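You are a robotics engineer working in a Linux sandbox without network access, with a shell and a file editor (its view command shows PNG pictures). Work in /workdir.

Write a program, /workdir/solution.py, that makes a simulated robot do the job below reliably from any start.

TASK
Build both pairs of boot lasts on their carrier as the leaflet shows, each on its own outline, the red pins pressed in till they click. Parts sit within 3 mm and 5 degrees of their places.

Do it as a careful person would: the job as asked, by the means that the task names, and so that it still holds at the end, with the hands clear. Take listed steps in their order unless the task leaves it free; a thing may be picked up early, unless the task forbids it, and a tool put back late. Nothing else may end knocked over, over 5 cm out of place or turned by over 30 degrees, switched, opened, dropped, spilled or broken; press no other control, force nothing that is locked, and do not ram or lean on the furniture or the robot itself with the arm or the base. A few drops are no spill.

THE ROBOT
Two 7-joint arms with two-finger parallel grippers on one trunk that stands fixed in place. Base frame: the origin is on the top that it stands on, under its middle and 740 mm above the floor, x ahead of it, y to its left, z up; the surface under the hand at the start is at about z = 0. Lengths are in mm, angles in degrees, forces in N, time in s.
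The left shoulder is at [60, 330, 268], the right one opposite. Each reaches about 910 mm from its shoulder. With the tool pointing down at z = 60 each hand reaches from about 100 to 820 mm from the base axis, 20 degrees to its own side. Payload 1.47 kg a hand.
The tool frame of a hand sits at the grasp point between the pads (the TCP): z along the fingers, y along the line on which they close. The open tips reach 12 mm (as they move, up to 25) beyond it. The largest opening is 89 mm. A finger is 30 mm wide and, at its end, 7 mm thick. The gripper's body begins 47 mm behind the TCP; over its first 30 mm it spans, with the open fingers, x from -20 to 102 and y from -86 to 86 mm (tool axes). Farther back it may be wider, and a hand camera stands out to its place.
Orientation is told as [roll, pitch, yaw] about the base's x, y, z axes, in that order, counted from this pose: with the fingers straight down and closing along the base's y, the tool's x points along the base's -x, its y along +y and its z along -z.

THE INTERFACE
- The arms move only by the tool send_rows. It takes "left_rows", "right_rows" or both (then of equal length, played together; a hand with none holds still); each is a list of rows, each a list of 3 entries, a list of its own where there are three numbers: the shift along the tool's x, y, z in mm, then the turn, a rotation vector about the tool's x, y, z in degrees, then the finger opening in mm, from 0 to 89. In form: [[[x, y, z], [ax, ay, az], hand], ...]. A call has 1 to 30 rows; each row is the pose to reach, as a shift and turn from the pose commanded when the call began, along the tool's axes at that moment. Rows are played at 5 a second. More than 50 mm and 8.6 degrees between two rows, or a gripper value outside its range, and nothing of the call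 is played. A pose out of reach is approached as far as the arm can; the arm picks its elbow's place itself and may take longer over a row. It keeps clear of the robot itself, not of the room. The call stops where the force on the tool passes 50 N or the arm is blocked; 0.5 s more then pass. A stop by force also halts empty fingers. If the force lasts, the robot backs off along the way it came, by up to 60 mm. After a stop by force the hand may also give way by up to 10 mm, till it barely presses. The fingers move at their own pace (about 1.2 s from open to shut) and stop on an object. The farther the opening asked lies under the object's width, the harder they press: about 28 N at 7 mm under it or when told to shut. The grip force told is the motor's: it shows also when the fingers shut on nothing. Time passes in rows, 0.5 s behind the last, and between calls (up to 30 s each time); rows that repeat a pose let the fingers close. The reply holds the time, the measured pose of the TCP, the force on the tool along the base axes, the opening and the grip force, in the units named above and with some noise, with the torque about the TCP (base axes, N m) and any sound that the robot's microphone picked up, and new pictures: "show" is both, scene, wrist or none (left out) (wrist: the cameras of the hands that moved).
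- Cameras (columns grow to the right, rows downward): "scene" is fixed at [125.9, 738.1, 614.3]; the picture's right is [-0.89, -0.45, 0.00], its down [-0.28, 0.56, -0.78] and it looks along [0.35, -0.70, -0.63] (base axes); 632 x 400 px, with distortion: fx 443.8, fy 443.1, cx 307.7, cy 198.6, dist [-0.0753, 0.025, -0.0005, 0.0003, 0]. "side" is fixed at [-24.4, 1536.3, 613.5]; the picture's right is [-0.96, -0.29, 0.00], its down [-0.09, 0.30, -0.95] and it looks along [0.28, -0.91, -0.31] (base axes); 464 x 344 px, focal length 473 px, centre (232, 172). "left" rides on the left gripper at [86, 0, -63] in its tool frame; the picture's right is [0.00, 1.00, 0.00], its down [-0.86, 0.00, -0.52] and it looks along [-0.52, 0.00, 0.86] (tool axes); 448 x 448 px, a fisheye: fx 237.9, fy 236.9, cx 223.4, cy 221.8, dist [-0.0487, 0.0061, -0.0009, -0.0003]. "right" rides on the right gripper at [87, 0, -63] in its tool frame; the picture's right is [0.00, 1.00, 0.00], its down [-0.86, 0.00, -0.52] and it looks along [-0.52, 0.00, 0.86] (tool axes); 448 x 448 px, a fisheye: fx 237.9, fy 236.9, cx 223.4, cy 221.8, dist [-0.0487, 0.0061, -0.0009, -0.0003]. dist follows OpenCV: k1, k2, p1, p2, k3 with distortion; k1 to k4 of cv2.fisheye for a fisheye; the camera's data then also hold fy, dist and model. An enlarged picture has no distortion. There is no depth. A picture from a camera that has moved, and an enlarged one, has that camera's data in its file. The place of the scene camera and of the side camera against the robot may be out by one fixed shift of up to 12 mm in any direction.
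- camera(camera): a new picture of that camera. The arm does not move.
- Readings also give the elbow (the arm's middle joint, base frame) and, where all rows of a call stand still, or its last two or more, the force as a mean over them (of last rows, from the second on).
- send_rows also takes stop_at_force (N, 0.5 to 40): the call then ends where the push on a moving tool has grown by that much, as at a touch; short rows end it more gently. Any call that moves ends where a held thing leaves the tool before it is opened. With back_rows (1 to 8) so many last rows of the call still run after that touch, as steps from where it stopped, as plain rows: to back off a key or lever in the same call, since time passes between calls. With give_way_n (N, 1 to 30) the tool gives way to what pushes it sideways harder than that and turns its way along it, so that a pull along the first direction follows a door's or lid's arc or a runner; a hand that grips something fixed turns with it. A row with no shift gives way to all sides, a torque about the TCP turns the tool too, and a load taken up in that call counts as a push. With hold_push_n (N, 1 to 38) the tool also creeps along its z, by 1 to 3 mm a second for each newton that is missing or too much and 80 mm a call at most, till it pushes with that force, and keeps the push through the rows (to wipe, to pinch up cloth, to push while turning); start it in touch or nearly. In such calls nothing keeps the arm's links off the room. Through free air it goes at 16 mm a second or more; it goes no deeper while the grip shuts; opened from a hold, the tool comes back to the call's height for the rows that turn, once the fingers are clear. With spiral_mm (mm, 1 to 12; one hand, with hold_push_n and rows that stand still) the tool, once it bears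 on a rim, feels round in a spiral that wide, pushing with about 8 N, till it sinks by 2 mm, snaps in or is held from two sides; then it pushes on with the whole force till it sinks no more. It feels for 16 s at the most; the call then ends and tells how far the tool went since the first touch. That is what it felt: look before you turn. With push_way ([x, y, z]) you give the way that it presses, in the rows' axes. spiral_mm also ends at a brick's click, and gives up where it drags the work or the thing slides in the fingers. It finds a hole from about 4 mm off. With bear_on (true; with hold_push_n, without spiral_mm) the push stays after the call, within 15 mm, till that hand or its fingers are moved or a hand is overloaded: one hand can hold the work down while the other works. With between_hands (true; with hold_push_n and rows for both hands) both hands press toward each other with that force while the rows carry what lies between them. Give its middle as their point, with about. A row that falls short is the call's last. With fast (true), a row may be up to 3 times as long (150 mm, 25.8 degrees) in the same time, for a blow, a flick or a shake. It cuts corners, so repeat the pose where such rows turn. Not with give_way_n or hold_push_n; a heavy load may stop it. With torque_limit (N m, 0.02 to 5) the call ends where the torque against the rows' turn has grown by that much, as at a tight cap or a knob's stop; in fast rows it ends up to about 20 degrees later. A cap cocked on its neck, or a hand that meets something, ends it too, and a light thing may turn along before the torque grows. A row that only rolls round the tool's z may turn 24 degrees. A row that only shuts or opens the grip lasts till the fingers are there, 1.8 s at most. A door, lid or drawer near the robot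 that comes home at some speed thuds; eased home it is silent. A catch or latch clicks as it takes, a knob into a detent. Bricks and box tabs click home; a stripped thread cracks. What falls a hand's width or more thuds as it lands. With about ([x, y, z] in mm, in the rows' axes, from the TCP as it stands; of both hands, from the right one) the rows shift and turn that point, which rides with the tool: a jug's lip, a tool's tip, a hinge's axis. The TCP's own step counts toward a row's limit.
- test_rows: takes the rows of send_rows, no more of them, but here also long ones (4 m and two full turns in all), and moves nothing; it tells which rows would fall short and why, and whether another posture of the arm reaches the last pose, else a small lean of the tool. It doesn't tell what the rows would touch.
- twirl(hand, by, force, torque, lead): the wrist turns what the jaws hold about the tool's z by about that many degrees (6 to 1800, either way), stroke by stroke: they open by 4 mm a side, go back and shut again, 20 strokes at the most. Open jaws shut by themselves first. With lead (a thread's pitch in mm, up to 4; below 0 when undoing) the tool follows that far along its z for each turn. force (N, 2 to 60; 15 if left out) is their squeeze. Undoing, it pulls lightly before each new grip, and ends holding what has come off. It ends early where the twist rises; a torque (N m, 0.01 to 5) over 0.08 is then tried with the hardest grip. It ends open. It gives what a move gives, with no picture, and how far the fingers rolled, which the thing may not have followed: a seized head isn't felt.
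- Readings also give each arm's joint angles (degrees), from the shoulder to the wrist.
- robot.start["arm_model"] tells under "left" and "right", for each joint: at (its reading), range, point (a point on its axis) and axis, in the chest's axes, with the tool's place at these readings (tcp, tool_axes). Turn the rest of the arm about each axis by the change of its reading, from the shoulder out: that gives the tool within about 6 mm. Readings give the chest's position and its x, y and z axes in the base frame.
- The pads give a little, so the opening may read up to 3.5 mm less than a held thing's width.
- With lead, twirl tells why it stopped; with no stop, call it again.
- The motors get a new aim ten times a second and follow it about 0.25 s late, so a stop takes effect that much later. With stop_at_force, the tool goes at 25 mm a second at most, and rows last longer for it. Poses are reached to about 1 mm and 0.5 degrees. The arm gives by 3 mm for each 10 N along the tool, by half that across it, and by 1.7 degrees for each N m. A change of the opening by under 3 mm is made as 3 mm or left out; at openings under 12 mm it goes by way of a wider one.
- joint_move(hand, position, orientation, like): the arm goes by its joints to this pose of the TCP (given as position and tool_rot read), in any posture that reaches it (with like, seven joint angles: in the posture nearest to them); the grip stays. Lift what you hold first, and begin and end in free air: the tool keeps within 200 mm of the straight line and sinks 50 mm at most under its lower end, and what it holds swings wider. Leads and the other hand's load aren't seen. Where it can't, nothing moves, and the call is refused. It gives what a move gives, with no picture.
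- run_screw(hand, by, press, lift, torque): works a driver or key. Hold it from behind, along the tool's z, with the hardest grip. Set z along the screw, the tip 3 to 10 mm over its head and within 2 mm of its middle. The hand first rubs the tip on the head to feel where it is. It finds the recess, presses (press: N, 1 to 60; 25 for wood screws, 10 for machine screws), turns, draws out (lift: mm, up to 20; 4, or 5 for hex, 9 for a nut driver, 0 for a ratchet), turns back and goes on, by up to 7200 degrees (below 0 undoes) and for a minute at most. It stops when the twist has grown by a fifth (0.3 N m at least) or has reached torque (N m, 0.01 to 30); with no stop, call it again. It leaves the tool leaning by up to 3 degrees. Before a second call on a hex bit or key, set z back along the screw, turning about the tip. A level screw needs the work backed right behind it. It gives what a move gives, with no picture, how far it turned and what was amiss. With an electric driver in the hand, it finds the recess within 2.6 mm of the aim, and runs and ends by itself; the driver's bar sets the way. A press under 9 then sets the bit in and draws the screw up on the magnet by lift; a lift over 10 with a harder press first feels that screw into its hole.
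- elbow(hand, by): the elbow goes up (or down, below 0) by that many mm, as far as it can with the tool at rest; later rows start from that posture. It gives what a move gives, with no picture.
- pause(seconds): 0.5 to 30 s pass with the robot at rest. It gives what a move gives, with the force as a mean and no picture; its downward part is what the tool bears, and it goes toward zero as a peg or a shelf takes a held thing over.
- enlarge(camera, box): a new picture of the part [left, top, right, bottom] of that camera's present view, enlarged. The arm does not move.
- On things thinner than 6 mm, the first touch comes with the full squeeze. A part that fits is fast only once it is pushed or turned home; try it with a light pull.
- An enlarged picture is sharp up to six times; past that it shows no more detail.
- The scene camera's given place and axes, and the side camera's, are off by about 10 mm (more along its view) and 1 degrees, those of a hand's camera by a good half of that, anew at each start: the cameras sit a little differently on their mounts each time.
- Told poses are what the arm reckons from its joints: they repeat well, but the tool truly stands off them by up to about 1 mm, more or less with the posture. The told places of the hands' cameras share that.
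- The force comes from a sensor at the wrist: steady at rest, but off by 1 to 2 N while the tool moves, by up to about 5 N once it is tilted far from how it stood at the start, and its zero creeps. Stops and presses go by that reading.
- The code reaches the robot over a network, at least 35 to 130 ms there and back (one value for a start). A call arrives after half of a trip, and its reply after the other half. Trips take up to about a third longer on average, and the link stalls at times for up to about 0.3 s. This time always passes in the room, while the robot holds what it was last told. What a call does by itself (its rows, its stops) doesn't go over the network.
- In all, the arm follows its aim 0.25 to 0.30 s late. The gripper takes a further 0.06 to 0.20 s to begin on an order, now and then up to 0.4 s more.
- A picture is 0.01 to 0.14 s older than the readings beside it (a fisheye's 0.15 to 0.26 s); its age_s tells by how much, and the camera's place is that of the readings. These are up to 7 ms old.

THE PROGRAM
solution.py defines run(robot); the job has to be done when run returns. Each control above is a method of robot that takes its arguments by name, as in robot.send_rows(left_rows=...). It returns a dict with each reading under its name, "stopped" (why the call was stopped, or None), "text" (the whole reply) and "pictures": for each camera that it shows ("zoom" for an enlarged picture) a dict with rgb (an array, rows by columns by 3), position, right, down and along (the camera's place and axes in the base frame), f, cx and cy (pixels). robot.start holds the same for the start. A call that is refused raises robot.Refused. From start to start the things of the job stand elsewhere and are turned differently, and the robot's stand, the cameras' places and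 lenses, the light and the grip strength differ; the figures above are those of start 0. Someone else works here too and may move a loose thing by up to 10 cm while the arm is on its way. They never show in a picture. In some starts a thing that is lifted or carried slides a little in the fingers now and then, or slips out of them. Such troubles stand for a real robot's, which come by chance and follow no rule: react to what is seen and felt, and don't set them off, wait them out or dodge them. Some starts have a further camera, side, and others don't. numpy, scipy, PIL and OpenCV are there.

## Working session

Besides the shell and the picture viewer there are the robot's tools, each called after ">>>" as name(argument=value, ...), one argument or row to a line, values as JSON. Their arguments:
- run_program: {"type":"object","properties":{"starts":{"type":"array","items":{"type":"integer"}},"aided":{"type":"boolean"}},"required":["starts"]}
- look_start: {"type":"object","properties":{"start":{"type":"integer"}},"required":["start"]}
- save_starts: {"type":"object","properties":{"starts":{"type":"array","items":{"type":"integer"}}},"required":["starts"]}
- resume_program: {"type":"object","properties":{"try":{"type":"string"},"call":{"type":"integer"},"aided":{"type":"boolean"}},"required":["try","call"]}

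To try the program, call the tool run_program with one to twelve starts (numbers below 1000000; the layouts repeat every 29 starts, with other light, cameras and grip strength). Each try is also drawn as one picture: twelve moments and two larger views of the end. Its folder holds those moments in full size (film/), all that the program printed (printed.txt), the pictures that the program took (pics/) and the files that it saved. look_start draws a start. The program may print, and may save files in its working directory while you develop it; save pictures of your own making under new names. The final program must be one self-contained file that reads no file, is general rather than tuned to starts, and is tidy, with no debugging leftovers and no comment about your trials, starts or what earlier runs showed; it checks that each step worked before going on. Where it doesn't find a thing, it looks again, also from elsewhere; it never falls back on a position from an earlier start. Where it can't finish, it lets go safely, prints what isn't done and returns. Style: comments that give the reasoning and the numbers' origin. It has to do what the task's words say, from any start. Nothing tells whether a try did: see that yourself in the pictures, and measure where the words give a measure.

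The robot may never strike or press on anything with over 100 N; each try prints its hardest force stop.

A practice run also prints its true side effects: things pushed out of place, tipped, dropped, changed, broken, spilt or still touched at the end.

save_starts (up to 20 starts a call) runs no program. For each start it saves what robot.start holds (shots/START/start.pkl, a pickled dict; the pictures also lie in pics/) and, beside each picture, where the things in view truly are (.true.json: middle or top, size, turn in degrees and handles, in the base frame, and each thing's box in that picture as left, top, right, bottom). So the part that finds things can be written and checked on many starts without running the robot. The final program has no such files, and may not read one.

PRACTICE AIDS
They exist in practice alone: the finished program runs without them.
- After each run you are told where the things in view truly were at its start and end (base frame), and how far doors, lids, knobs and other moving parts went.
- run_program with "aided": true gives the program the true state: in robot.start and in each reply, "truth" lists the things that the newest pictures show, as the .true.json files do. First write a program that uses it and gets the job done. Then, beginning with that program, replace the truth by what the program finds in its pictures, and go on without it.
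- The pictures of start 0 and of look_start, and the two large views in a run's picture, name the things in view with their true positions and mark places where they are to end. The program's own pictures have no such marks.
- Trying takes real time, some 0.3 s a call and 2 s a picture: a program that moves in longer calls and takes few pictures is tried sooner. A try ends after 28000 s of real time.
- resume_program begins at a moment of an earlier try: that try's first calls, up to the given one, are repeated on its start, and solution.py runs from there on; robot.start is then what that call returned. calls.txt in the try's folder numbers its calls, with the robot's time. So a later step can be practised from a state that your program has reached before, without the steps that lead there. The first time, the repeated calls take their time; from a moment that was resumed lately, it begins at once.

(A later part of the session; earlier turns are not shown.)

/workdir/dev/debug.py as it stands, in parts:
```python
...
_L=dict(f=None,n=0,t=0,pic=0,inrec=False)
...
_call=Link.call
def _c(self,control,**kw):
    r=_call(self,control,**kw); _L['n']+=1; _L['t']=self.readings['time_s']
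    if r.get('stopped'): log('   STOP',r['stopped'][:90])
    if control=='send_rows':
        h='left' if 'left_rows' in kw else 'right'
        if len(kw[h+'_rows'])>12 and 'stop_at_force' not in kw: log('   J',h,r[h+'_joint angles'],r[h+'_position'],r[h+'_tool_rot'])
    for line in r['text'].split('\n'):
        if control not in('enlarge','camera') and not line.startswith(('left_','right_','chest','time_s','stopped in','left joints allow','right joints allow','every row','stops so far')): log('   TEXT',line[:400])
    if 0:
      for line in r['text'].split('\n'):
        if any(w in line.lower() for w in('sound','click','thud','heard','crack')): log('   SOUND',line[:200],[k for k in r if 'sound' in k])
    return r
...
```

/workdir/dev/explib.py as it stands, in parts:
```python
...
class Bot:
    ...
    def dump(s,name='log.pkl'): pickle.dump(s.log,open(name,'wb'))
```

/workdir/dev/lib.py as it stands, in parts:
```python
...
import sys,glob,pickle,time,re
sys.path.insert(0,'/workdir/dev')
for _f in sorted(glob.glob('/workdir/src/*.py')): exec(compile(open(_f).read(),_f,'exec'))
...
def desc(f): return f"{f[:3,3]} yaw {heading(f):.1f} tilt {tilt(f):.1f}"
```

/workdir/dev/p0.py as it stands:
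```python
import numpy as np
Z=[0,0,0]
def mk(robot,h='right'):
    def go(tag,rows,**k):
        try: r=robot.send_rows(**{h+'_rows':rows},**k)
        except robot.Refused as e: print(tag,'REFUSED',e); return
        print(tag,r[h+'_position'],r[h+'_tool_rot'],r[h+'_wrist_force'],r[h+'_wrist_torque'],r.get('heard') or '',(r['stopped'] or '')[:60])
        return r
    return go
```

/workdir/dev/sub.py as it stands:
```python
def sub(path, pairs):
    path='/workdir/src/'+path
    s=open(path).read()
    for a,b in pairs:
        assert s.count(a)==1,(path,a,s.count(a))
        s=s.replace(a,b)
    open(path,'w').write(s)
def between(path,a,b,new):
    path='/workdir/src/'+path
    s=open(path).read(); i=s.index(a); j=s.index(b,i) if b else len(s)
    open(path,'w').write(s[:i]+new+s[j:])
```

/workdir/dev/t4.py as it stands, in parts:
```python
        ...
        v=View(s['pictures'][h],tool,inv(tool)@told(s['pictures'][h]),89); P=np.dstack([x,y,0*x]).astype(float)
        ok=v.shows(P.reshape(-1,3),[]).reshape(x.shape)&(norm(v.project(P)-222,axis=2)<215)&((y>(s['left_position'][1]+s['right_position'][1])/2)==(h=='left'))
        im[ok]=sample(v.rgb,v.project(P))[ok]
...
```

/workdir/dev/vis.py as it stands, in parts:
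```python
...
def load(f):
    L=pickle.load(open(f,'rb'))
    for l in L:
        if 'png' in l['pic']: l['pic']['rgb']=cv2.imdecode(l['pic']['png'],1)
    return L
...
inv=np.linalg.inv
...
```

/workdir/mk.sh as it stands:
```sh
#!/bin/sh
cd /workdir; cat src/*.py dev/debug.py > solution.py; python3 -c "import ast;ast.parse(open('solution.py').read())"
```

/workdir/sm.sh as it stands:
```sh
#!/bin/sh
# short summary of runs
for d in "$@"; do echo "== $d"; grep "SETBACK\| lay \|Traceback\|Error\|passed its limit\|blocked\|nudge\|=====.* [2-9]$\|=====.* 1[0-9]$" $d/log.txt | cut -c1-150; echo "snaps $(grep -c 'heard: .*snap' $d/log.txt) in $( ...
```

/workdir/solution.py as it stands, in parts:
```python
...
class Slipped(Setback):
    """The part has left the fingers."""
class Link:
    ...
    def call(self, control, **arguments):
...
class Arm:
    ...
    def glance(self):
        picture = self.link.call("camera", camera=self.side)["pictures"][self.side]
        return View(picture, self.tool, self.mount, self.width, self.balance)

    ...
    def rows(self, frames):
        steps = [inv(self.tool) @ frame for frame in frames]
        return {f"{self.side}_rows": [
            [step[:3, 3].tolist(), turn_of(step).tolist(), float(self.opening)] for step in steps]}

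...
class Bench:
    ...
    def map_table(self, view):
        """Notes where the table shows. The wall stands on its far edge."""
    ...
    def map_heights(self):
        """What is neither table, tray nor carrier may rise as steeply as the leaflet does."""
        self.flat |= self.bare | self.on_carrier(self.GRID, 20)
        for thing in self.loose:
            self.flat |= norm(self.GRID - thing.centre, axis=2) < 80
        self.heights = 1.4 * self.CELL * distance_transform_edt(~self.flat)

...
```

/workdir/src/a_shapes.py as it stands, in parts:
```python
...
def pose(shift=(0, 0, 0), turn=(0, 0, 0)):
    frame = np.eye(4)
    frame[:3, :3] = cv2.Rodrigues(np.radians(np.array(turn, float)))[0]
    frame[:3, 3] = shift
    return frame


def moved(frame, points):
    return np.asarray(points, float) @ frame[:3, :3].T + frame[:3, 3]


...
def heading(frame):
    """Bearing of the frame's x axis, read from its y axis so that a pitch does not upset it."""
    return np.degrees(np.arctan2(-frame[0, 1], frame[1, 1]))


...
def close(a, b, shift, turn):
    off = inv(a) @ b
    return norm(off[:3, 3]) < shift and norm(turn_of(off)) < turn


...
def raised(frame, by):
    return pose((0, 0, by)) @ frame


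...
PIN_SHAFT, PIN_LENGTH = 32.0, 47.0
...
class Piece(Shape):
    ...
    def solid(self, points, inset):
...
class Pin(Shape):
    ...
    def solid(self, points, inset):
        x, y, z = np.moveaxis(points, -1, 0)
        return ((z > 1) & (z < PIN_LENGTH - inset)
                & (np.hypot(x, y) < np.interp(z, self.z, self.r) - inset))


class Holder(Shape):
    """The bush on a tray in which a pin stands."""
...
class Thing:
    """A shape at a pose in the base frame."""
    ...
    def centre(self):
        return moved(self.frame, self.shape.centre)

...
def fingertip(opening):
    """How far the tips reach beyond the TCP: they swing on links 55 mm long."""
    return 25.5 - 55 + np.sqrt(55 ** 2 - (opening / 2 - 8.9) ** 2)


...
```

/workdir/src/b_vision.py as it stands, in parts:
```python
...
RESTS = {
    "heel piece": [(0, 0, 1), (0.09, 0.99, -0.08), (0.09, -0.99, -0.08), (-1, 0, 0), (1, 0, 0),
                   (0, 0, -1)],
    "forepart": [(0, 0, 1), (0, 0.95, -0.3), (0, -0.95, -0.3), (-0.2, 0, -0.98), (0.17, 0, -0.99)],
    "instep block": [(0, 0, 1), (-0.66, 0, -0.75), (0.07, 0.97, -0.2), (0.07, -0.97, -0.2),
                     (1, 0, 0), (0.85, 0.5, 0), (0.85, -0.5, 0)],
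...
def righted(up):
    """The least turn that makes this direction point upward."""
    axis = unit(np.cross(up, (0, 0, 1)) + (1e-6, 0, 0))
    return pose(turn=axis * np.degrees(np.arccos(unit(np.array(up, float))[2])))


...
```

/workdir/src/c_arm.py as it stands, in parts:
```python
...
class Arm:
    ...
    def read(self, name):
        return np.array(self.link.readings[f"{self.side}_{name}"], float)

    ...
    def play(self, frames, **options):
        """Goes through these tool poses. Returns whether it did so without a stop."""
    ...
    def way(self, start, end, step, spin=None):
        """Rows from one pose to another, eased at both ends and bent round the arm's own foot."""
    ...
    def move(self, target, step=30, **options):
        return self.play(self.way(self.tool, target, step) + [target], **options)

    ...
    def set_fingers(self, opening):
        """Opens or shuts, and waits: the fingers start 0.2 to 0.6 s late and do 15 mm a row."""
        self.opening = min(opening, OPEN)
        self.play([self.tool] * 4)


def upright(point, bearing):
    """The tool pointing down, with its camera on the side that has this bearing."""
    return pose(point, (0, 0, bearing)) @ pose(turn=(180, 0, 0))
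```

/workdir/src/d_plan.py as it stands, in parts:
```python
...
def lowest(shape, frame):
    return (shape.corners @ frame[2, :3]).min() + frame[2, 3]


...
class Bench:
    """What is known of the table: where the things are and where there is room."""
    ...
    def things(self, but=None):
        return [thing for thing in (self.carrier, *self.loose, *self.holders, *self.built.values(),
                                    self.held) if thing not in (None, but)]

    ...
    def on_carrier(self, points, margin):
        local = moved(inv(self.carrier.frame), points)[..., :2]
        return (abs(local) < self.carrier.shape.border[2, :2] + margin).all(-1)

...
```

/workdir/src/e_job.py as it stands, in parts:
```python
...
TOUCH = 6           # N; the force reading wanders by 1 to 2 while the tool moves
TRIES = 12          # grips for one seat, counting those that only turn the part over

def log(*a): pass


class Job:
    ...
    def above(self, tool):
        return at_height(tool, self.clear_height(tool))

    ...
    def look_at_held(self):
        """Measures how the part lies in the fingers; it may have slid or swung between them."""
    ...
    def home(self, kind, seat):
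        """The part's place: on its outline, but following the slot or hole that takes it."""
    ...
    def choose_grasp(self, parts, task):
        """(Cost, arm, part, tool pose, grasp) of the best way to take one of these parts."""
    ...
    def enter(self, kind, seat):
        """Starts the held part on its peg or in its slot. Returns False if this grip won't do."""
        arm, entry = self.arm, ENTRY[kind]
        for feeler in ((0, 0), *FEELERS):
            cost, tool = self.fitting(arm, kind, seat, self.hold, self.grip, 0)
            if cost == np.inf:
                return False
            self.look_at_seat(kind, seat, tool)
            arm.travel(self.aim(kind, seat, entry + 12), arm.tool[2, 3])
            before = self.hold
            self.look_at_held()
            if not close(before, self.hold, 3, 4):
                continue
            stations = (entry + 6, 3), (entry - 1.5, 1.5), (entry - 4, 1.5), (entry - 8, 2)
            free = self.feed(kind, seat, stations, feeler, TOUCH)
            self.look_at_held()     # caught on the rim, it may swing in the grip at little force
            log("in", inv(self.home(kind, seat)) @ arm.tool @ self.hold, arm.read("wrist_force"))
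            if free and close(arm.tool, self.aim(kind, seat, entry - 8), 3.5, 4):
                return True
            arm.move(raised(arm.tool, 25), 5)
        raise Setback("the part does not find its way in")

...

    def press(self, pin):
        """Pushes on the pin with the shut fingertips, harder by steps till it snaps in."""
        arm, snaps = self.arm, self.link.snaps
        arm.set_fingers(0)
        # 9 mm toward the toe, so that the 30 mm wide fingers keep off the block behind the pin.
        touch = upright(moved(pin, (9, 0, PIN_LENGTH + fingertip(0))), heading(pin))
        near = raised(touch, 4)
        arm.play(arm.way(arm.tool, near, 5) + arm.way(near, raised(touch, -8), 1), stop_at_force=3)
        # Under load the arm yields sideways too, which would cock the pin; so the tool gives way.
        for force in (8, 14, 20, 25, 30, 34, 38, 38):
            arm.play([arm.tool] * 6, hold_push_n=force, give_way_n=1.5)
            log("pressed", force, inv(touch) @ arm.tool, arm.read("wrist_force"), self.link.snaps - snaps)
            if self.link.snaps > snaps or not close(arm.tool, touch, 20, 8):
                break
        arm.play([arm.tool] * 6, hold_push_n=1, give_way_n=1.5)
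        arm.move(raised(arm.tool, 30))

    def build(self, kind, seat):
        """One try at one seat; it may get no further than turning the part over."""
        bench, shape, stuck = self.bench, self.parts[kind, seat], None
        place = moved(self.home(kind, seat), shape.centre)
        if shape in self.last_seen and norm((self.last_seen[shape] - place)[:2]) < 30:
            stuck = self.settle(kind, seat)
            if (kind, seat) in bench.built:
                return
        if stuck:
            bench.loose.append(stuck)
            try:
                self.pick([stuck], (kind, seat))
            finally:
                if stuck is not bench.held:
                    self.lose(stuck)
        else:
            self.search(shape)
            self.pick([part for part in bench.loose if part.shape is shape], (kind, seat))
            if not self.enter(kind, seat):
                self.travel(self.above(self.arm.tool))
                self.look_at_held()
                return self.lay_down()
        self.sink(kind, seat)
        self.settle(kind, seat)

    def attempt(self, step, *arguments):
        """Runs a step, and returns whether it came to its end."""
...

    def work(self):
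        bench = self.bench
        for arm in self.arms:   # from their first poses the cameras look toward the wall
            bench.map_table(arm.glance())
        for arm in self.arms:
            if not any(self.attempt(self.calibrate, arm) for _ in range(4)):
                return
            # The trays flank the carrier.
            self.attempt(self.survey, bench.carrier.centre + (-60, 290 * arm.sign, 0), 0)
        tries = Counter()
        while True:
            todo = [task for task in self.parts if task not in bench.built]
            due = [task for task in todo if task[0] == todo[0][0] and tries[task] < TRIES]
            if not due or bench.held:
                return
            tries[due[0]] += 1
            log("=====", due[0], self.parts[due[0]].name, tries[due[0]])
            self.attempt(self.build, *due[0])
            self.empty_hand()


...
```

>>> run_program(
  starts=[35,36,8,12],
)

```text
start 35: the program ran to its end; ended at 879 s after 470 calls; force stops 1, the hardest at 50 N; side effects: none; picture: runs/032_start35/film.png
truly, at the start (base frame, mm): last carrier middle [372.0, -37.0, 14.0], turned -90.0 degrees; yellow heel piece middle [469.0, 288.0, 42.0], turned 3.0 degrees; yellow left forepart middle [226.0, -277.0, 25.0], turned 2.0 degrees; yellow instep block middle [369.0, 184.0, 27.0], turned 3.0 degrees; yellow heel piece middle [453.0, -278.0, 42.0], turned -3.0 degrees; yellow right forepart middle [242.0, 292.0, 25.0], turned -2.0 degrees; yellow instep block middle [351.0, -384.0, 27.0], turned -3.0 degrees; blue heel piece middle [466.0, 184.0, 42.0], turned 1.0 degrees; blue left forepart middle [233.0, -385.0, 26.0], turned 0.0 degrees; blue instep block middle [369.0, 291.0, 27.0],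 turned 1.0 degrees; blue heel piece middle [449.0, -383.0, 42.0], turned -4.0 degrees; blue right forepart middle [42.0, 191.0, 21.0], turned 102.0 degrees; blue instep block middle [352.0, -278.0, 27.0], turned -4.0 degrees; red lock pin middle [327.0, 238.0, 28.0], turned 90.0 degrees; red lock pin middle [417.0, 238.0, 28.0], turned 90.0 degrees; red lock pin middle [310.0, -331.0, 28.0], turned 89.0 degrees
truly, at the end (base frame, mm): last carrier middle [372.0, -37.0, 14.0], turned -90.0 degrees; yellow heel piece middle [328.0, 83.0, 49.0], turned 0.0 degrees; yellow left forepart middle [398.0, 82.0, 32.0], turned 0.0 degrees; yellow instep block middle [373.0, 83.0, 64.0], turned 0.0 degrees; yellow heel piece middle [328.0, 3.0, 49.0], turned 0.0 degrees; yellow right forepart middle [398.0, 5.0, 32.0], turned 0.0 degrees; yellow instep block middle [372.0, 3.0, 64.0], turned 0.0 degrees; blue heel piece middle [325.0, -157.0, 49.0], turned 0.0 degrees; blue left forepart middle [405.0, -80.0, 34.0], turned -1.0 degrees; blue instep block middle [373.0, -157.0, 64.0], turned 1.0 degrees; blue heel piece middle [325.0, -77.0, 49.0], turned 0.0 degrees; blue right forepart middle [405.0, -155.0, 34.0], turned 0.0 degrees; blue instep block middle [372.0, -77.0, 64.0], turned 0.0 degrees; red lock pin middle [381.0, -157.0, 52.0], turned 91.0 degrees; red lock pin middle [381.0, 83.0, 52.0], turned 31.0 degrees; red lock pin middle [381.0, -77.0, 52.0], turned 85.0 degrees
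real 1096 calls 470 sim 879.1

start 36: the program ran to its end; ended at 746 s after 408 calls; force stops 0; side effects: none; picture: runs/032_start36/film.png
truly, at the start (base frame, mm): last carrier middle [364.0, -217.0, 14.0], turned -104.0 degrees; yellow heel piece middle [537.0, 88.0, 42.0], turned -11.0 degrees; yellow left forepart middle [184.0, -401.0, 25.0], turned -11.0 degrees; yellow instep block middle [414.0, 12.0, 27.0], turned -11.0 degrees; yellow heel piece middle [404.0, -454.0, 42.0], turned -16.0 degrees; yellow right forepart middle [318.0, 147.0, 25.0], turned -16.0 degrees; yellow instep block middle [280.0, -534.0, 27.0], turned -16.0 degrees; blue heel piece middle [508.0, -12.0, 42.0], turned -13.0 degrees; blue left forepart middle [165.0, -507.0, 26.0], turned -13.0 degrees; blue instep block middle [440.0, 116.0, 27.0], turned -13.0 degrees; blue heel piece middle [376.0, -555.0, 42.0], turned -17.0 degrees; blue right forepart middle [299.0, 43.0, 26.0], turned -17.0 degrees; blue instep block middle [306.0, -431.0, 27.0], turned -17.0 degrees; red lock pin middle [387.0, 74.0, 28.0], turned 76.0 degrees; red lock pin middle [474.0, 52.0, 28.0], turned 76.0 degrees; red lock pin middle [253.0, -473.0, 28.0], turned 76.0 degrees
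truly, at the end (base frame, mm): last carrier middle [364.0, -217.0, 14.0], turned -104.0 degrees; yellow heel piece middle [332.0, -167.0, 49.0], turned -14.0 degrees; yellow left forepart middle [419.0, -107.0, 32.0], turned -14.0 degrees; yellow instep block middle [395.0, -100.0, 64.0], turned -14.0 degrees; yellow heel piece middle [352.0, -90.0, 49.0], turned -14.0 degrees; yellow right forepart middle [400.0, -184.0, 32.0], turned -14.0 degrees; yellow instep block middle [375.0, -178.0, 64.0], turned -14.0 degrees; blue heel piece middle [290.0, -322.0, 49.0], turned -14.0 degrees; blue left forepart middle [386.0, -266.0, 34.0], turned -14.0 degrees; blue instep block middle [336.0, -333.0, 64.0], turned -15.0 degrees; blue heel piece middle [310.0, -245.0, 49.0], turned -14.0 degrees; blue right forepart middle [368.0, -340.0, 34.0], turned -15.0 degrees; blue instep block middle [355.0, -256.0, 64.0], turned -14.0 degrees; red lock pin middle [363.0, -258.0, 52.0], turned 153.0 degrees; red lock pin middle [383.0, -181.0, 52.0], turned 179.0 degrees; red lock pin middle [344.0, -336.0, 52.0], turned 92.0 degrees
real 1110 calls 408 sim 746.1

start 8: the program ran to its end; ended at 893 s after 496 calls; force stops 2, the hardest at 50 N; side effects: none; picture: runs/032_start8/film.png
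truly, at the start (base frame, mm): last carrier middle [317.0, -29.0, 14.0], turned 11.0 degrees; yellow heel piece middle [465.0, 314.0, 42.0], turned 12.0 degrees; yellow left forepart middle [315.0, -280.0, 25.0], turned 12.0 degrees; yellow instep block middle [382.0, 196.0, 27.0], turned 12.0 degrees; yellow heel piece middle [539.0, -243.0, 42.0], turned 7.0 degrees; yellow right forepart middle [240.0, 281.0, 25.0], turned 7.0 degrees; yellow instep block middle [456.0, -365.0, 27.0], turned 7.0 degrees; blue heel piece middle [478.0, 211.0, 42.0], turned 10.0 degrees; blue left forepart middle [339.0, -385.0, 26.0], turned 10.0 degrees; blue instep block middle [365.0, 301.0, 27.0], turned 10.0 degrees; blue heel piece middle [552.0, -347.0, 42.0], turned 6.0 degrees; blue right forepart middle [264.0, 178.0, 26.0], turned 6.0 degrees; blue instep block middle [440.0, -260.0, 27.0], turned 6.0 degrees; red lock pin middle [332.0, 242.0, 28.0], turned 99.0 degrees; red lock pin middle [421.0, 256.0, 28.0], turned 99.0 degrees; red lock pin middle [407.0, -319.0, 28.0], turned 99.0 degrees
truly, at the end (base frame, mm): last carrier middle [317.0, -29.0, 14.0], turned 11.0 degrees; yellow heel piece middle [286.0, -80.0, 49.0], turned 102.0 degrees; yellow left forepart middle [195.0, -27.0, 32.0], turned 101.0 degrees; yellow instep block middle [198.0, -52.0, 64.0], turned 102.0 degrees; yellow heel piece middle [207.0, -95.0, 49.0], turned 101.0 degrees; yellow right forepart middle [270.0, -11.0, 32.0], turned 102.0 degrees; yellow instep block middle [277.0, -36.0, 64.0], turned 101.0 degrees; blue heel piece middle [443.0, -52.0, 49.0], turned 101.0 degrees; blue left forepart middle [351.0, 11.0, 34.0], turned 102.0 degrees; blue instep block middle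 [434.0, -6.0, 64.0], turned 101.0 degrees; blue heel piece middle [365.0, -67.0, 49.0], turned 102.0 degrees; blue right forepart middle [425.0, 26.0, 34.0], turned 101.0 degrees; blue instep block middle [355.0, -21.0, 64.0], turned 102.0 degrees; red lock pin middle [432.0, 3.0, 52.0], turned -159.0 degrees; red lock pin middle [196.0, -43.0, 53.0], turned 171.0 degrees; red lock pin middle [353.0, -13.0, 52.0], turned -158.0 degrees
real 1089 calls 496 sim 892.6

start 12: the program ran to its end; ended at 953 s after 515 calls; force stops 0; side effects: none; picture: runs/032_start12/film.png
truly, at the start (base frame, mm): last carrier middle [329.0, -72.0, 14.0], turned -172.0 degrees; yellow heel piece middle [521.0, 232.0, 42.0], turned -3.0 degrees; yellow left forepart middle [224.0, -332.0, 25.0], turned 1.0 degrees; yellow instep block middle [409.0, 140.0, 27.0], turned -3.0 degrees; yellow heel piece middle [451.0, -338.0, 42.0], turned -4.0 degrees; yellow right forepart middle [296.0, 261.0, 25.0], turned -8.0 degrees; yellow instep block middle [346.0, -442.0, 27.0], turned -4.0 degrees; blue heel piece middle [506.0, 129.0, 42.0], turned -5.0 degrees; blue left forepart middle [228.0, -439.0, 26.0], turned -1.0 degrees; blue instep block middle [421.0, 246.0, 27.0], turned -5.0 degrees; blue heel piece middle [444.0, -443.0, 42.0], turned -5.0 degrees; blue right forepart middle [291.0, 155.0, 26.0], turned -9.0 degrees; blue instep block middle [350.0, -336.0, 27.0], turned -5.0 degrees; red lock pin middle [374.0, 198.0, 28.0], turned 84.0 degrees; red lock pin middle [464.0, 188.0, 28.0], turned 84.0 degrees; red lock pin middle [307.0, -387.0, 28.0], turned 88.0 degrees
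truly, at the end (base frame, mm): last carrier middle [329.0, -72.0, 14.0], turned -172.0 degrees; yellow heel piece middle [362.0, -23.0, 49.0], turned -82.0 degrees; yellow left forepart middle [449.0, -81.0, 32.0], turned -82.0 degrees; yellow instep block middle [447.0, -55.0, 64.0], turned -82.0 degrees; yellow heel piece middle [441.0, -12.0, 49.0], turned -82.0 degrees; yellow right forepart middle [373.0, -94.0, 32.0], turned -82.0 degrees; yellow instep block middle [368.0, -68.0, 64.0], turned -82.0 degrees; blue heel piece middle [203.0, -43.0, 49.0], turned -81.0 degrees; blue left forepart middle [290.0, -112.0, 34.0], turned -83.0 degrees; blue instep block middle [210.0, -90.0, 64.0], turned -82.0 degrees; blue heel piece middle [282.0, -32.0, 49.0], turned -83.0 degrees; blue right forepart middle [217.0, -122.0, 34.0], turned -82.0 degrees; blue instep block middle [288.0, -79.0, 64.0], turned -83.0 degrees; red lock pin middle [369.0, -77.0, 52.0], turned -28.0 degrees; red lock pin middle [448.0, -64.0, 52.0], turned -59.0 degrees; red lock pin middle [211.0, -99.0, 52.0], turned -2.0 degrees
real 1238 calls 515 sim 953.4
```

```bash
cd /workdir; ./sm.sh runs/032* | uniq -f2 | head -70
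```

```text
== runs/032_start12
242  451.3 SETBACK build the part is not where it was
242  451.3 ===== ('instep block', 0) yellow instep block 2
279  520.3 lay 6.09 [ 459.5 -220.4   26.5]r[-179.7    0.2   -0.2] part [ 460.  -237.4  -30. ]r[ 0.  0. 90.]
283  535.4 ===== ('instep block', 1) yellow instep block 2
snaps 4 in 19 sunk 17
== runs/032_start35
208  377.2 SETBACK hover the part is out of reach
434  808.7    STOP stopped in row 4 (right hand): the force on the tool passed its limit at 50 N (the reading
snaps 4 in 18 sunk 16
== runs/032_start36
snaps 4 in 17 sunk 18
== runs/032_start8
 64   88.4 SETBACK build the part is not where it was
 64   88.4 ===== ('heel piece', 0) yellow heel piece 2
367  673.6 SETBACK build the part is not where it was
367  673.6 ===== ('pin', 1) red pin 2
415  756.6    STOP stopped in row 3 (right hand): the force on the tool passed its limit at 50 N (the reading
491  883.0    STOP stopped in row 6 (left hand): the force on the tool passed its limit at 50 N (the readings
snaps 4 in 17 sunk 18
```

```bash
cd /workdir && cp solution.py /tmp/good1.py; awk '$1>=404 && $1<=421' runs/032_start8/log.txt | grep -v " J " | cut -c1-330; sed -n 405,420p runs/032_start8/calls.txt | cut -c1-150
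```

```text
405  737.2    fit red pin 0.97 [-1.9  0.2  0.4]r[0.3 3.5 0.7]
405  737.2 hold [ -9.7   0.2 -59.5]r[-0.1  3.3  3.6] 14.00 0.97
405  737.2 in [-2.   0.2 24.3]r[0.2 3.7 2.2] [-1.3 -0.2 -0.5]
406  740.9    STOP stopped in row 15 (right hand): the force on the tool changed by as much as was asked; the
406  740.9 sunk [-0.6 -0.4  5.7]r[ 0.1 -0.1  2.2] [-1.  -0.4 -1.7]
410  745.3    fit red pin 0.47 [0.4 0.1 0.2]r[ 0.3 -0.7 -0. ]
410  745.3    fit red pin 1.00 [-1.4  0.3  2.6]r[0.8 1.4 0.1]
410  745.3 seated 1.00 [-1.4  0.3  6.6]r[0.8 1.4 0.1] 1
412  752.0    STOP stopped in row 19 (right hand): the force on the tool changed by as much as was asked; the
413  753.8 pressed 8 [1.7 1.4 0.7]r[-0.4 -0.3 -0. ] [-1.9  0.4  8.2] 0
414  755.6 pressed 14 [2.7 1.9 2. ]r[-0.3 -0.5  0.1] [-2.2  0.  13.2] 0
415  756.6    STOP stopped in row 3 (right hand): the force on the tool passed its limit at 50 N (the reading
415  756.6    TEXT heard: snap
415  756.6 pressed 20 [2.2 0.3 6. ]r[ 0.1 -0.6  0.1] [-2.1 -0.3  0.9] 1
419  761.0    fit red pin 0.97 [0.4 0.2 0.5]r[ 1.2 -0.1  0. ]
419  761.0 seated 1.00 [0.7 0.3 0.5]r[ 1.3 -0.5 -0. ] 2
419  761.0 ===== ('pin', 2) red pin 1
419  761.0 grasp 50.24 right [ 409.8 -327.5    5. ]r[0. 0. 0.] tool [ 417.8 -327.5   65. ]r[180.   0.   0.] hold [-8. -0. 60.]r[-180.    0.    0.] 13.79
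405 737.3 s enlarge
406 740.9 s send_rows
407 742.5 s send_rows
408 744.3 s send_rows
409 745.3 s send_rows
410 745.3 s enlarge
411 747.8 s send_rows
412 752.0 s send_rows
413 753.8 s send_rows
414 755.6 s send_rows
415 756.6 s send_rows
416 758.4 s send_rows
417 760.0 s send_rows
418 761.0 s send_rows
419 761.1 s enlarge
420 765.8 s send_rows
```

```bash
cd /workdir && cat dev/p0.py > solution.py; cat >> solution.py <<'E'

def run(robot):
    go=mk(robot)
    for i in range(9):
        r=go('ramp',[[[0,0,z],Z,0] for z in (1,2,3,4,4)],give_way_n=1.5)
        if r.get('heard') or r['right_wrist_force'][2]>38: break
    go('ease',[[Z,Z,0]]*6,hold_push_n=1,give_way_n=1.5)
    go('up',[[[0,0,-z],Z,0] for z in (15,30,30)])
E
```

```text
(no output)
```

>>> resume_program(
  try="032_start8",
  call=412,
)

```text
start 8: the program ran to its end; ended at 769 s after 11 calls; force stops 0; side effects: none; picture: runs/033_start8/film.png
truly, at the start (base frame, mm): last carrier middle [317.0, -29.0, 14.0], turned 11.0 degrees; yellow heel piece middle [465.0, 314.0, 42.0], turned 12.0 degrees; yellow left forepart middle [315.0, -280.0, 25.0], turned 12.0 degrees; yellow instep block middle [382.0, 196.0, 27.0], turned 12.0 degrees; yellow heel piece middle [539.0, -243.0, 42.0], turned 7.0 degrees; yellow right forepart middle [240.0, 281.0, 25.0], turned 7.0 degrees; yellow instep block middle [456.0, -365.0, 27.0], turned 7.0 degrees; blue heel piece middle [478.0, 211.0, 42.0], turned 10.0 degrees; blue left forepart middle [339.0, -385.0, 26.0], turned 10.0 degrees; blue instep block middle [365.0, 301.0, 27.0], turned 10.0 degrees; blue heel piece middle [552.0, -347.0, 42.0], turned 6.0 degrees; blue right forepart middle [264.0, 178.0, 26.0], turned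 6.0 degrees; blue instep block middle [440.0, -260.0, 27.0], turned 6.0 degrees; red lock pin middle [332.0, 242.0, 28.0], turned 99.0 degrees; red lock pin middle [421.0, 256.0, 28.0], turned 99.0 degrees; red lock pin middle [407.0, -319.0, 28.0], turned 99.0 degrees
truly, at the end (base frame, mm): last carrier middle [317.0, -29.0, 14.0], turned 11.0 degrees; yellow heel piece middle [286.0, -80.0, 49.0], turned 102.0 degrees; yellow left forepart middle [195.0, -27.0, 32.0], turned 101.0 degrees; yellow instep block middle [198.0, -52.0, 64.0], turned 102.0 degrees; yellow heel piece middle [207.0, -95.0, 49.0], turned 101.0 degrees; yellow right forepart middle [270.0, -11.0, 32.0], turned 102.0 degrees; yellow instep block middle [276.0, -37.0, 64.0], turned 103.0 degrees; blue heel piece middle [443.0, -52.0, 49.0], turned 101.0 degrees; blue left forepart middle [352.0, 11.0, 34.0], turned 101.0 degrees; blue instep block middle [434.0, -6.0, 64.0], turned 101.0 degrees; blue heel piece middle [365.0, -67.0, 49.0], turned 101.0 degrees; blue right forepart middle [425.0, 26.0, 34.0], turned 101.0 degrees; blue instep block middle [356.0, -21.0, 64.0], turned 101.0 degrees; red lock pin middle [332.0, 242.0, 28.0], turned 99.0 degrees; red lock pin middle [196.0, -43.0, 53.0], turned 171.0 degrees; red lock pin middle [409.0, -328.0, 28.0], turned 99.0 degrees
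ramp [272.5, -17.0, 106.3] [0.2, -0.4, -78.0] [-1.6, 0.2, 3.2] [-0.03, -0.17, -0.01]  
ramp [272.2, -16.9, 106.0] [0.2, -0.3, -78.0] [-1.3, 0.7, 3.1] [0.01, -0.17, 0.0]  
ramp [271.9, -17.1, 105.3] [0.2, -0.4, -78.0] [-2.0, 0.2, 3.8] [-0.01, -0.19, -0.01]  
ramp [271.8, -16.8, 105.0] [0.3, -0.3, -78.0] [-1.2, 0.8, 3.3] [0.01, -0.18, -0.01]  
ramp [271.4, -16.2, 105.0] [0.4, -0.3, -78.0] [-0.7, 0.2, 4.5] [-0.03, -0.22, -0.01]  
ramp [271.2, -16.5, 105.0] [0.4, -0.3, -78.0] [-1.0, 0.8, 4.7] [0.01, -0.23, 0.0]  
ramp [271.1, -16.6, 104.8] [0.4, -0.2, -78.0] [-0.9, 1.1, 4.4] [0.01, -0.23, 0.0]  
ramp [270.5, -16.7, 104.6] [0.3, -0.4, -78.0] [-0.7, 1.2, 4.4] [0.01, -0.23, 0.0]  
ramp [270.5, -16.7, 104.6] [0.3, -0.5, -78.0] [-0.9, 1.1, 4.7] [0.02, -0.23, 0.01]  
ease [269.3, -18.0, 105.0] [0.1, -0.5, -78.0] [-1.1, 1.0, 2.0] [0.04, -0.17, 0.0]  
up [269.0, -17.9, 135.0] [0.0, -0.6, -78.0] [-1.3, -0.2, -0.7] [0.03, -0.18, -0.01]
```

```bash
cd /workdir && cat dev/p0.py > solution.py; cat >> solution.py <<'E'
from scipy.spatial.transform import Rotation as R
def run(robot):
    go=mk(robot); r=robot.start; f0=np.array(r['right_wrist_force']); print(f0)
    for i in range(9):
        M=(R.from_euler('xyz',r['right_tool_rot'],degrees=True)*R.from_euler('y',180,degrees=True)).as_matrix()
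        f=M.T@(r['right_wrist_force']-f0)
        s=np.r_[f[:2]*0.6,4]
        r=go('ramp',[[(s*k).tolist(),Z,0] for k in (.33,.67,1,1)])
        if r.get('heard') or r['right_wrist_force'][2]>38: break
    go('up',[[[0,0,-z],Z,0] for z in (5,10,15,30,40,40)])
E
```

```text
(no output)
```

>>> resume_program(
  try="032_start8",
  call=412,
)

```text
start 8: the program ran to its end; ended at 758 s after 4 calls; force stops 0; side effects: none; picture: runs/034_start8/film.png
truly, at the start (base frame, mm): last carrier middle [317.0, -29.0, 14.0], turned 11.0 degrees; yellow heel piece middle [465.0, 314.0, 42.0], turned 12.0 degrees; yellow left forepart middle [315.0, -280.0, 25.0], turned 12.0 degrees; yellow instep block middle [382.0, 196.0, 27.0], turned 12.0 degrees; yellow heel piece middle [539.0, -243.0, 42.0], turned 7.0 degrees; yellow right forepart middle [240.0, 281.0, 25.0], turned 7.0 degrees; yellow instep block middle [456.0, -365.0, 27.0], turned 7.0 degrees; blue heel piece middle [478.0, 211.0, 42.0], turned 10.0 degrees; blue left forepart middle [339.0, -385.0, 26.0], turned 10.0 degrees; blue instep block middle [365.0, 301.0, 27.0], turned 10.0 degrees; blue heel piece middle [552.0, -347.0, 42.0], turned 6.0 degrees; blue right forepart middle [264.0, 178.0, 26.0], turned 6.0 degrees; blue instep block middle [440.0, -260.0, 27.0], turned 6.0 degrees; red lock pin middle [332.0, 242.0, 28.0], turned 99.0 degrees; red lock pin middle [421.0, 256.0, 28.0], turned 99.0 degrees; red lock pin middle [407.0, -319.0, 28.0], turned 99.0 degrees
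truly, at the end (base frame, mm): last carrier middle [317.0, -29.0, 14.0], turned 11.0 degrees; yellow heel piece middle [286.0, -80.0, 49.0], turned 102.0 degrees; yellow left forepart middle [195.0, -27.0, 32.0], turned 101.0 degrees; yellow instep block middle [198.0, -52.0, 64.0], turned 102.0 degrees; yellow heel piece middle [207.0, -95.0, 49.0], turned 101.0 degrees; yellow right forepart middle [270.0, -11.0, 32.0], turned 102.0 degrees; yellow instep block middle [277.0, -36.0, 64.0], turned 101.0 degrees; blue heel piece middle [443.0, -52.0, 49.0], turned 101.0 degrees; blue left forepart middle [352.0, 11.0, 34.0], turned 101.0 degrees; blue instep block middle [434.0, -6.0, 64.0], turned 101.0 degrees; blue heel piece middle [365.0, -67.0, 49.0], turned 101.0 degrees; blue right forepart middle [425.0, 26.0, 34.0], turned 101.0 degrees; blue instep block middle [356.0, -21.0, 64.0], turned 101.0 degrees; red lock pin middle [332.0, 242.0, 28.0], turned 99.0 degrees; red lock pin middle [196.0, -43.0, 53.0], turned 171.0 degrees; red lock pin middle [409.0, -328.0, 28.0], turned 99.0 degrees
[-1.5 -0.2  0.3]
ramp [273.0, -16.3, 106.3] [0.3, -0.3, -78.0] [-2.0, 0.3, 6.7] [-0.03, -0.16, -0.01]  
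ramp [273.9, -15.6, 105.0] [0.4, -0.4, -78.0] [-2.2, 0.0, 11.6] [-0.11, -0.15, -0.01]  
ramp [273.0, -15.4, 100.6] [0.4, -0.4, -78.1] [-2.6, -0.3, 11.3] [-0.13, -0.13, -0.03] snap 
up [271.8, -17.9, 134.5] [0.1, -0.4, -78.0] [-1.4, -0.1, -0.6] [0.02, -0.21, -0.01]
```

```bash
cd /workdir && python3 - <<'E'
import sys; sys.path.insert(0,'dev')
from sub import *
between('e_job.py','    def press(self','    def build(self','''    def press(self, pin):
        """Pushes on the pin with the shut fingertips, harder by steps till it snaps in."""
        arm, snaps = self.arm, self.link.snaps
        arm.set_fingers(0)
        # 9 mm toward the toe, so that the 30 mm wide fingers keep off the block behind the pin.
        touch = upright(moved(pin, (9, 0, PIN_LENGTH + fingertip(0))), heading(pin))
        unloaded, near = arm.read("wrist_force"), raised(touch, 4)
        arm.play(arm.way(arm.tool, near, 5) + arm.way(near, raised(touch, -8), 1), stop_at_force=3)
        # The arm is a spring of some 0.7 mm a newton, so a step of 4 mm adds 6 N. It yields
        # sideways too, which each step takes out again lest the pin be cocked.
        pushed = np.zeros(3)
        for _ in range(14):
            force = arm.read("wrist_force") - unloaded
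            log("pressed", round(force[2]), inv(touch) @ arm.tool, force, pushed, self.link.snaps - snaps)
            if self.link.snaps > snaps or force[2] > HARDEST or not close(arm.tool, touch, 20, 8):
                break
            step = np.r_[(0.6 * force - 0.7 * (arm.tool - touch)[:3, 3])[:2], -4]
            arm.move(pose(step) @ arm.tool, 3)
            pushed += step
        arm.move(pose(-pushed) @ arm.tool, 8)
        arm.move(raised(arm.tool, 30))

''')
sub('e_job.py',[
("TRIES = 12 ","HARDEST = 40        # N; push fits take up to 35, and the robot stops at 50\nTRIES = 12 "),
("""            self.look_at_held()     # caught on the rim, it may swing in the grip at little force
""","""            before = self.hold
            self.look_at_held()     # caught on the rim, it may swing in the grip at little force
            if kind == "pin" and close(before, self.hold, 4, 8):
                self.hold = before  # with its tip out of sight, so small a change means nothing
"""),
])
E
./mk.sh; cat > dev/mc.py <<'E'
# planner coverage for parts dropped among neighbours
from lib import *
import json,collections
class FakeArm(Arm):
    def __init__(s,side): s.side=side; s.sign=1 if side=='left' else -1; s.shoulder=np.array([60,330*s.sign])
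def mkjob():
    import __main__
    J=Job.__new__(Job); g=Job.__init__.__globals__; A,L=g['Arm'],g['Link']
    g['Arm']=lambda l,b,s:FakeArm(s); g['Link']=lambda r:None
    J.__init__(None); g['Arm'],g['Link']=A,L; return J
def scene(J,s,k):
    T={}
    for f in glob.glob(f'../shots/{s}/pics/*.true.json'):
        for t in json.load(open(f))['things']: T[(t['name'],tuple(t['centre']))]=t
    B=J.bench=Bench(); byname={sh.name:sh for sh in J.parts.values()}; byname['red lock pin']=byname['red pin']
    for t in T.values():
        if 'carrier' in t['name']: B.carrier.frame=pose((*t['centre'][:2],12),(0,0,t['yaw']))
        else:
            sh=byname[t['name']]; f=pose(t['centre'],(0,0,t['yaw']))@pose(-sh.centre); f=raised(f,5-lowest(sh,f))
            B.loose.append(Thing(sh,f))
    p=min((t for t in B.loose if t.shape.kind=='pin'),key=lambda t:t.centre[1]); B.loose.append(Thing(p.shape,p.frame@pose((0,-90,0))))
    B.holders=[Thing(Holder(),t.frame) for t in B.loose if t.shape.kind=='pin']
    tasks=list(J.parts)
    for task in tasks[:k+1]:
        c=[t for t in B.loose if t.shape is J.parts[task]]; part=c[rng.integers(len(c))]; B.loose.remove(part)
        if task!=tasks[k]: part.frame=J.home(*task); B.built[task]=part
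    return tasks[k],part
def drop(J,task,part,where):
    B=J.bench; sh=part.shape; c0=part.centre
    for _ in range(300):
        R=RESTS[sh.kind]; ups=R[1:2] if sh.kind=='pin' else R[:1]*4+R
        up=ups[rng.integers(len(ups))]
        p=c0+rng.normal(0,35,3) if where=='tray' else moved(J.home(*task),sh.centre)+rng.normal(0,50,3)
        on=B.on_carrier(p,0)
        if on!=(where!='tray'): continue
        f=pose(p,(0,0,rng.uniform(0,360)))@righted(up)@pose(-sh.centre); f=raised(f,(12 if on else 5)-lowest(sh,f))
        t=Thing(sh,f)
        if not any(o.shape.solid(moved(inv(o.frame),t.cloud),0).any() or sh.solid(moved(inv(f),o.cloud),.5).any() for o in B.things()): return t,up
if __name__=='__main__':
    rng=np.random.default_rng(int(sys.argv[1])); J=mkjob(); S=collections.Counter(); bad=[]
    for i in range(int(sys.argv[2])):
        s,k=int(rng.integers(29)),int(rng.integers(16)); task,part=scene(J,s,k); where=('tray','carrier')[i%2]
        part,up=drop(J,task,part,where); J.bench.loose.append(part); t=time.time()
        c=J.choose_grasp([part],task); ok=len(c)>1
        S[task[0],where,ok]+=1
        if not ok: print(s,task,where,up,desc(part.frame),f'{time.time()-t:.0f}s',flush=True); bad.append((task,where,[(getattr(t.shape,'name','holder'),t.frame) for t in J.bench.things()],list(J.bench.built)))
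    print(sorted(S.items())); pickle.dump(bad,open(f'/tmp/bad{sys.argv[1]}.pkl','wb'))
E
cd dev; (OMP_NUM_THREADS=1 timeout 550 python3 mc.py 1 120 > /tmp/mc1.txt &  OMP_NUM_THREADS=1 timeout 550 python3 mc.py 2 120 > /tmp/mc2.txt; wait); cat /tmp/mc?.txt | sed 's/\[[^(]*\] yaw/yaw/' | cut -c1-600
```

```text
27 ('pin', 1) carrier (0.99, 0, 0.13) yaw 2.1 tilt 82.5 1s
2 ('pin', 1) carrier (0.99, 0, 0.13) yaw -87.0 tilt 82.5 1s
19 ('instep block', 2) carrier (0.85, -0.5, 0) yaw 129.7 tilt 90.0 0s
8 ('instep block', 3) carrier (0.07, -0.97, -0.2) yaw -27.3 tilt 101.6 1s
9 ('instep block', 3) carrier (0.07, -0.97, -0.2) yaw 160.4 tilt 101.6 1s
22 ('forepart', 0) tray (0, 0.95, -0.3) yaw -169.1 tilt 107.5 0s
10 ('pin', 1) tray (0.99, 0, 0.13) yaw 101.5 tilt 82.5 1s
26 ('instep block', 1) carrier (-0.66, 0, -0.75) yaw -29.9 tilt 138.7 1s
7 ('pin', 2) carrier (0.99, 0, 0.13) yaw -21.0 tilt 82.5 1s
20 ('pin', 1) carrier (0.99, 0, 0.13) yaw -178.4 tilt 82.5 1s
6 ('pin', 1) carrier (0.99, 0, 0.13) yaw -160.0 tilt 82.5 1s
23 ('pin', 1) carrier (0.99, 0, 0.13) yaw -76.4 tilt 82.5 1s
14 ('pin', 1) carrier (0.99, 0, 0.13) yaw 158.8 tilt 82.5 1s
26 ('pin', 1) tray (0.99, 0, 0.13) yaw -25.1 tilt 82.5 1s
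23 ('instep block', 1) carrier (0, 0, 1) yaw 60.5 tilt 0.0 1s
19 ('pin', 3) carrier (0.99, 0, 0.13) yaw -127.0 tilt 82.5 1s
23 ('pin', 0) carrier (0.99, 0, 0.13) yaw 35.6 tilt 82.5 1s
7 ('pin', 2) carrier (0.99, 0, 0.13) yaw -4.8 tilt 82.5 1s
2 ('pin', 1) carrier (0.99, 0, 0.13) yaw 121.7 tilt 82.5 1s
27 ('pin', 3) carrier (0.99, 0, 0.13) yaw 160.5 tilt 82.5 1s
[(('forepart', 'carrier', True), 15), (('forepart', 'tray', False), 1), (('forepart', 'tray', True), 21), (('heel piece', 'carrier', True), 19), (('heel piece', 'tray', True), 11), (('instep block', 'carrier', False), 5), (('instep block', 'carrier', True), 6), (('instep block', 'tray', True), 13), (('pin', 'carrier', False), 12), (('pin', 'carrier', True), 3), (('pin', 'tray', False), 2), (('pin', 'tray', True), 12)]
23 ('pin', 2) carrier (0.99, 0, 0.13) yaw -39.2 tilt 82.5 1s
17 ('pin', 1) carrier (0.99, 0, 0.13) yaw 54.3 tilt 82.5 1s
19 ('instep block', 0) carrier (0, 0, 1) yaw -146.8 tilt 0.0 1s
7 ('pin', 3) carrier (0.99, 0, 0.13) yaw 158.6 tilt 82.5 1s
6 ('pin', 2) carrier (0.99, 0, 0.13) yaw -1.6 tilt 82.5 1s
28 ('instep block', 0) tray (0, 0, 1) yaw -84.8 tilt 0.0 0s
21 ('pin', 0) tray (0.99, 0, 0.13) yaw -168.2 tilt 82.5 1s
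3 ('pin', 2) carrier (0.99, 0, 0.13) yaw -42.8 tilt 82.5 1s
6 ('instep block', 2) carrier (0, 0, 1) yaw -130.0 tilt 0.0 1s
8 ('pin', 3) carrier (0.99, 0, 0.13) yaw 109.6 tilt 82.5 1s
18 ('pin', 2) carrier (0.99, 0, 0.13) yaw 9.9 tilt 82.5 1s
22 ('pin', 0) tray (0.99, 0, 0.13) yaw -160.5 tilt 82.5 1s
22 ('pin', 1) carrier (0.99, 0, 0.13) yaw 102.5 tilt 82.5 1s
27 ('pin', 2) tray (0.99, 0, 0.13) yaw -34.9 tilt 82.5 0s
8 ('pin', 0) carrier (0.99, 0, 0.13) yaw -106.5 tilt 82.5 1s
23 ('pin', 2) carrier (0.99, 0, 0.13) yaw -26.3 tilt 82.5 1s
[(('forepart', 'carrier', True), 17), (('forepart', 'tray', True), 11), (('heel piece', 'carrier', True), 12), (('heel piece', 'tray', True), 14), (('instep block', 'carrier', False), 2), (('instep block', 'carrier', True), 16), (('instep block', 'tray', False), 1), (('instep block', 'tray', True), 19), (('pin', 'carrier', False), 10), (('pin', 'carrier', True), 3), (('pin', 'tray', False), 3), (('pin', 'tray', True), 12)]
```

```bash
cd /workdir && cat >> dev/debug.py <<'E'
# ---- state dumps, resumption, injected drops
import pickle as _pk, zlib as _zl, base64 as _b64
_DROP={}; _STATE=None; _ROWS=(3,8); _STOP=None; _SEED=0
_build=Job.build
def _b(self,kind,seat):
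    B=self.bench; T=lambda t:(getattr(t.shape,'name',''),t.frame)
    if _STOP and _STOP(kind,seat): raise KeyboardInterrupt
    _pk.dump(dict(mounts=[a.mount for a in self.arms],bal=[a.balance for a in self.arms],arm=self.arms.index(self.arm),car=B.carrier.frame,loose=[T(t) for t in B.loose],hold=[t.frame for t in B.holders],
      built={k:T(t) for k,t in B.built.items()},bare=B.bare,flat=B.flat,wall=B.wall,seen={s.name:p for s,p in self.last_seen.items()},snaps=self.link.snaps),open(f"s{_L['n']}.pkl",'wb'))
    _L['task']=kind,seat
    return _build(self,kind,seat)
_b.__name__='build'; Job.build=_b
_work=Job.work
def _w(self):
    _L['rng']=np.random.default_rng(int(abs(self.link.readings['left_position'][0])*10)+_SEED); _L['drops']=Counter()
    if _STATE:
        d=_pk.loads(_zl.decompress(_b64.b64decode(_STATE))); B=self.bench; S={s.name:s for s in self.parts.values()}
        for a,m,b in zip(self.arms,d['mounts'],d['bal']): a.mount=m; a.balance=b
        self.arm=self.arms[d['arm']]; B.carrier.frame=d['car']; B.loose=[Thing(S[n],f) for n,f in d['loose']]; B.holders=[Thing(Holder(),f) for f in d['hold']]
        B.built={k:Thing(S[n],f) for k,(n,f) in d['built'].items()}; B.bare,B.flat,B.wall=d['bare'],d['flat'],d['wall']; B.map_heights()
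        self.last_seen={S[n]:p for n,p in d['seen'].items()}; self.link.snaps=d['snaps']
        self.take_stock=lambda:True
    try: _work(self)
    except KeyboardInterrupt: pass
Job.work=_w
_close=Job.close_on
def _co(self,part,grasp):
    _close(self,part,grasp); task=_L['task']; arm=self.arm
    if _L['drops'][task]<_DROP.get(task[0],0):
        _L['drops'][task]+=1; k=int(_L['rng'].integers(*_ROWS)); up=self.above(arm.tool)
        to=pose(np.r_[(self.home(*task)-up)[:2,3],0])@up
        fr=(arm.way(arm.tool,up,30)+arm.way(up,to,34)+[to]*9)[:k+2]; rows=arm.rows(fr)
        for r in list(rows.values())[0][k-2:]: r[2]=min(self.grip+14,89)
        self.link.call('send_rows',**rows); log('INJECT',k); raise Slipped('injected')
Job.close_on=_co
E
python3 - <<'E'
import sys; sys.path.insert(0,'/workdir/dev')
from sub import *
between('e_job.py','    def work(self','        tries = Counter()','''    def take_stock(self):
        """Finds the wall, the carrier, the parts and how the cameras sit. Returns whether it did."""
        for arm in self.arms:   # from their first poses the cameras look toward the wall
            self.bench.map_table(arm.glance())
        for arm in self.arms:
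            if not any(self.attempt(self.calibrate, arm) for _ in range(4)):
                return False
            # The trays flank the carrier.
            self.attempt(self.survey, self.bench.carrier.centre + (-60, 290 * arm.sign, 0), 0)
        return True

    def work(self):
        bench = self.bench
        if not self.take_stock():
            return
''')
s=open('/workdir/dev/debug.py').read()
s=s.replace("r=_call(self,control,**kw); _L['n']+=1;","_L['n']+=1; r=_call(self,control,**kw);")
open('/workdir/dev/debug.py','w').write(s)
E
cat > mk.sh <<'E'
#!/bin/sh
# ./mk.sh ['python lines'] [state file]
cd /workdir; cat src/*.py dev/debug.py > solution.py; echo "$1" >> solution.py
[ -n "$2" ] && python3 -c "import zlib,base64;print('_STATE=',base64.b64encode(zlib.compress(open('$2','rb').read())))" >> solution.py
python3 -c "import ast;ast.parse(open('solution.py').read())"
E
sed -i 's/SETBACK\\|/SETBACK\\|INJECT\\|/' sm.sh; ./mk.sh "_DROP={k:1 for k in ORDER}"
```

```text
(no output)
```

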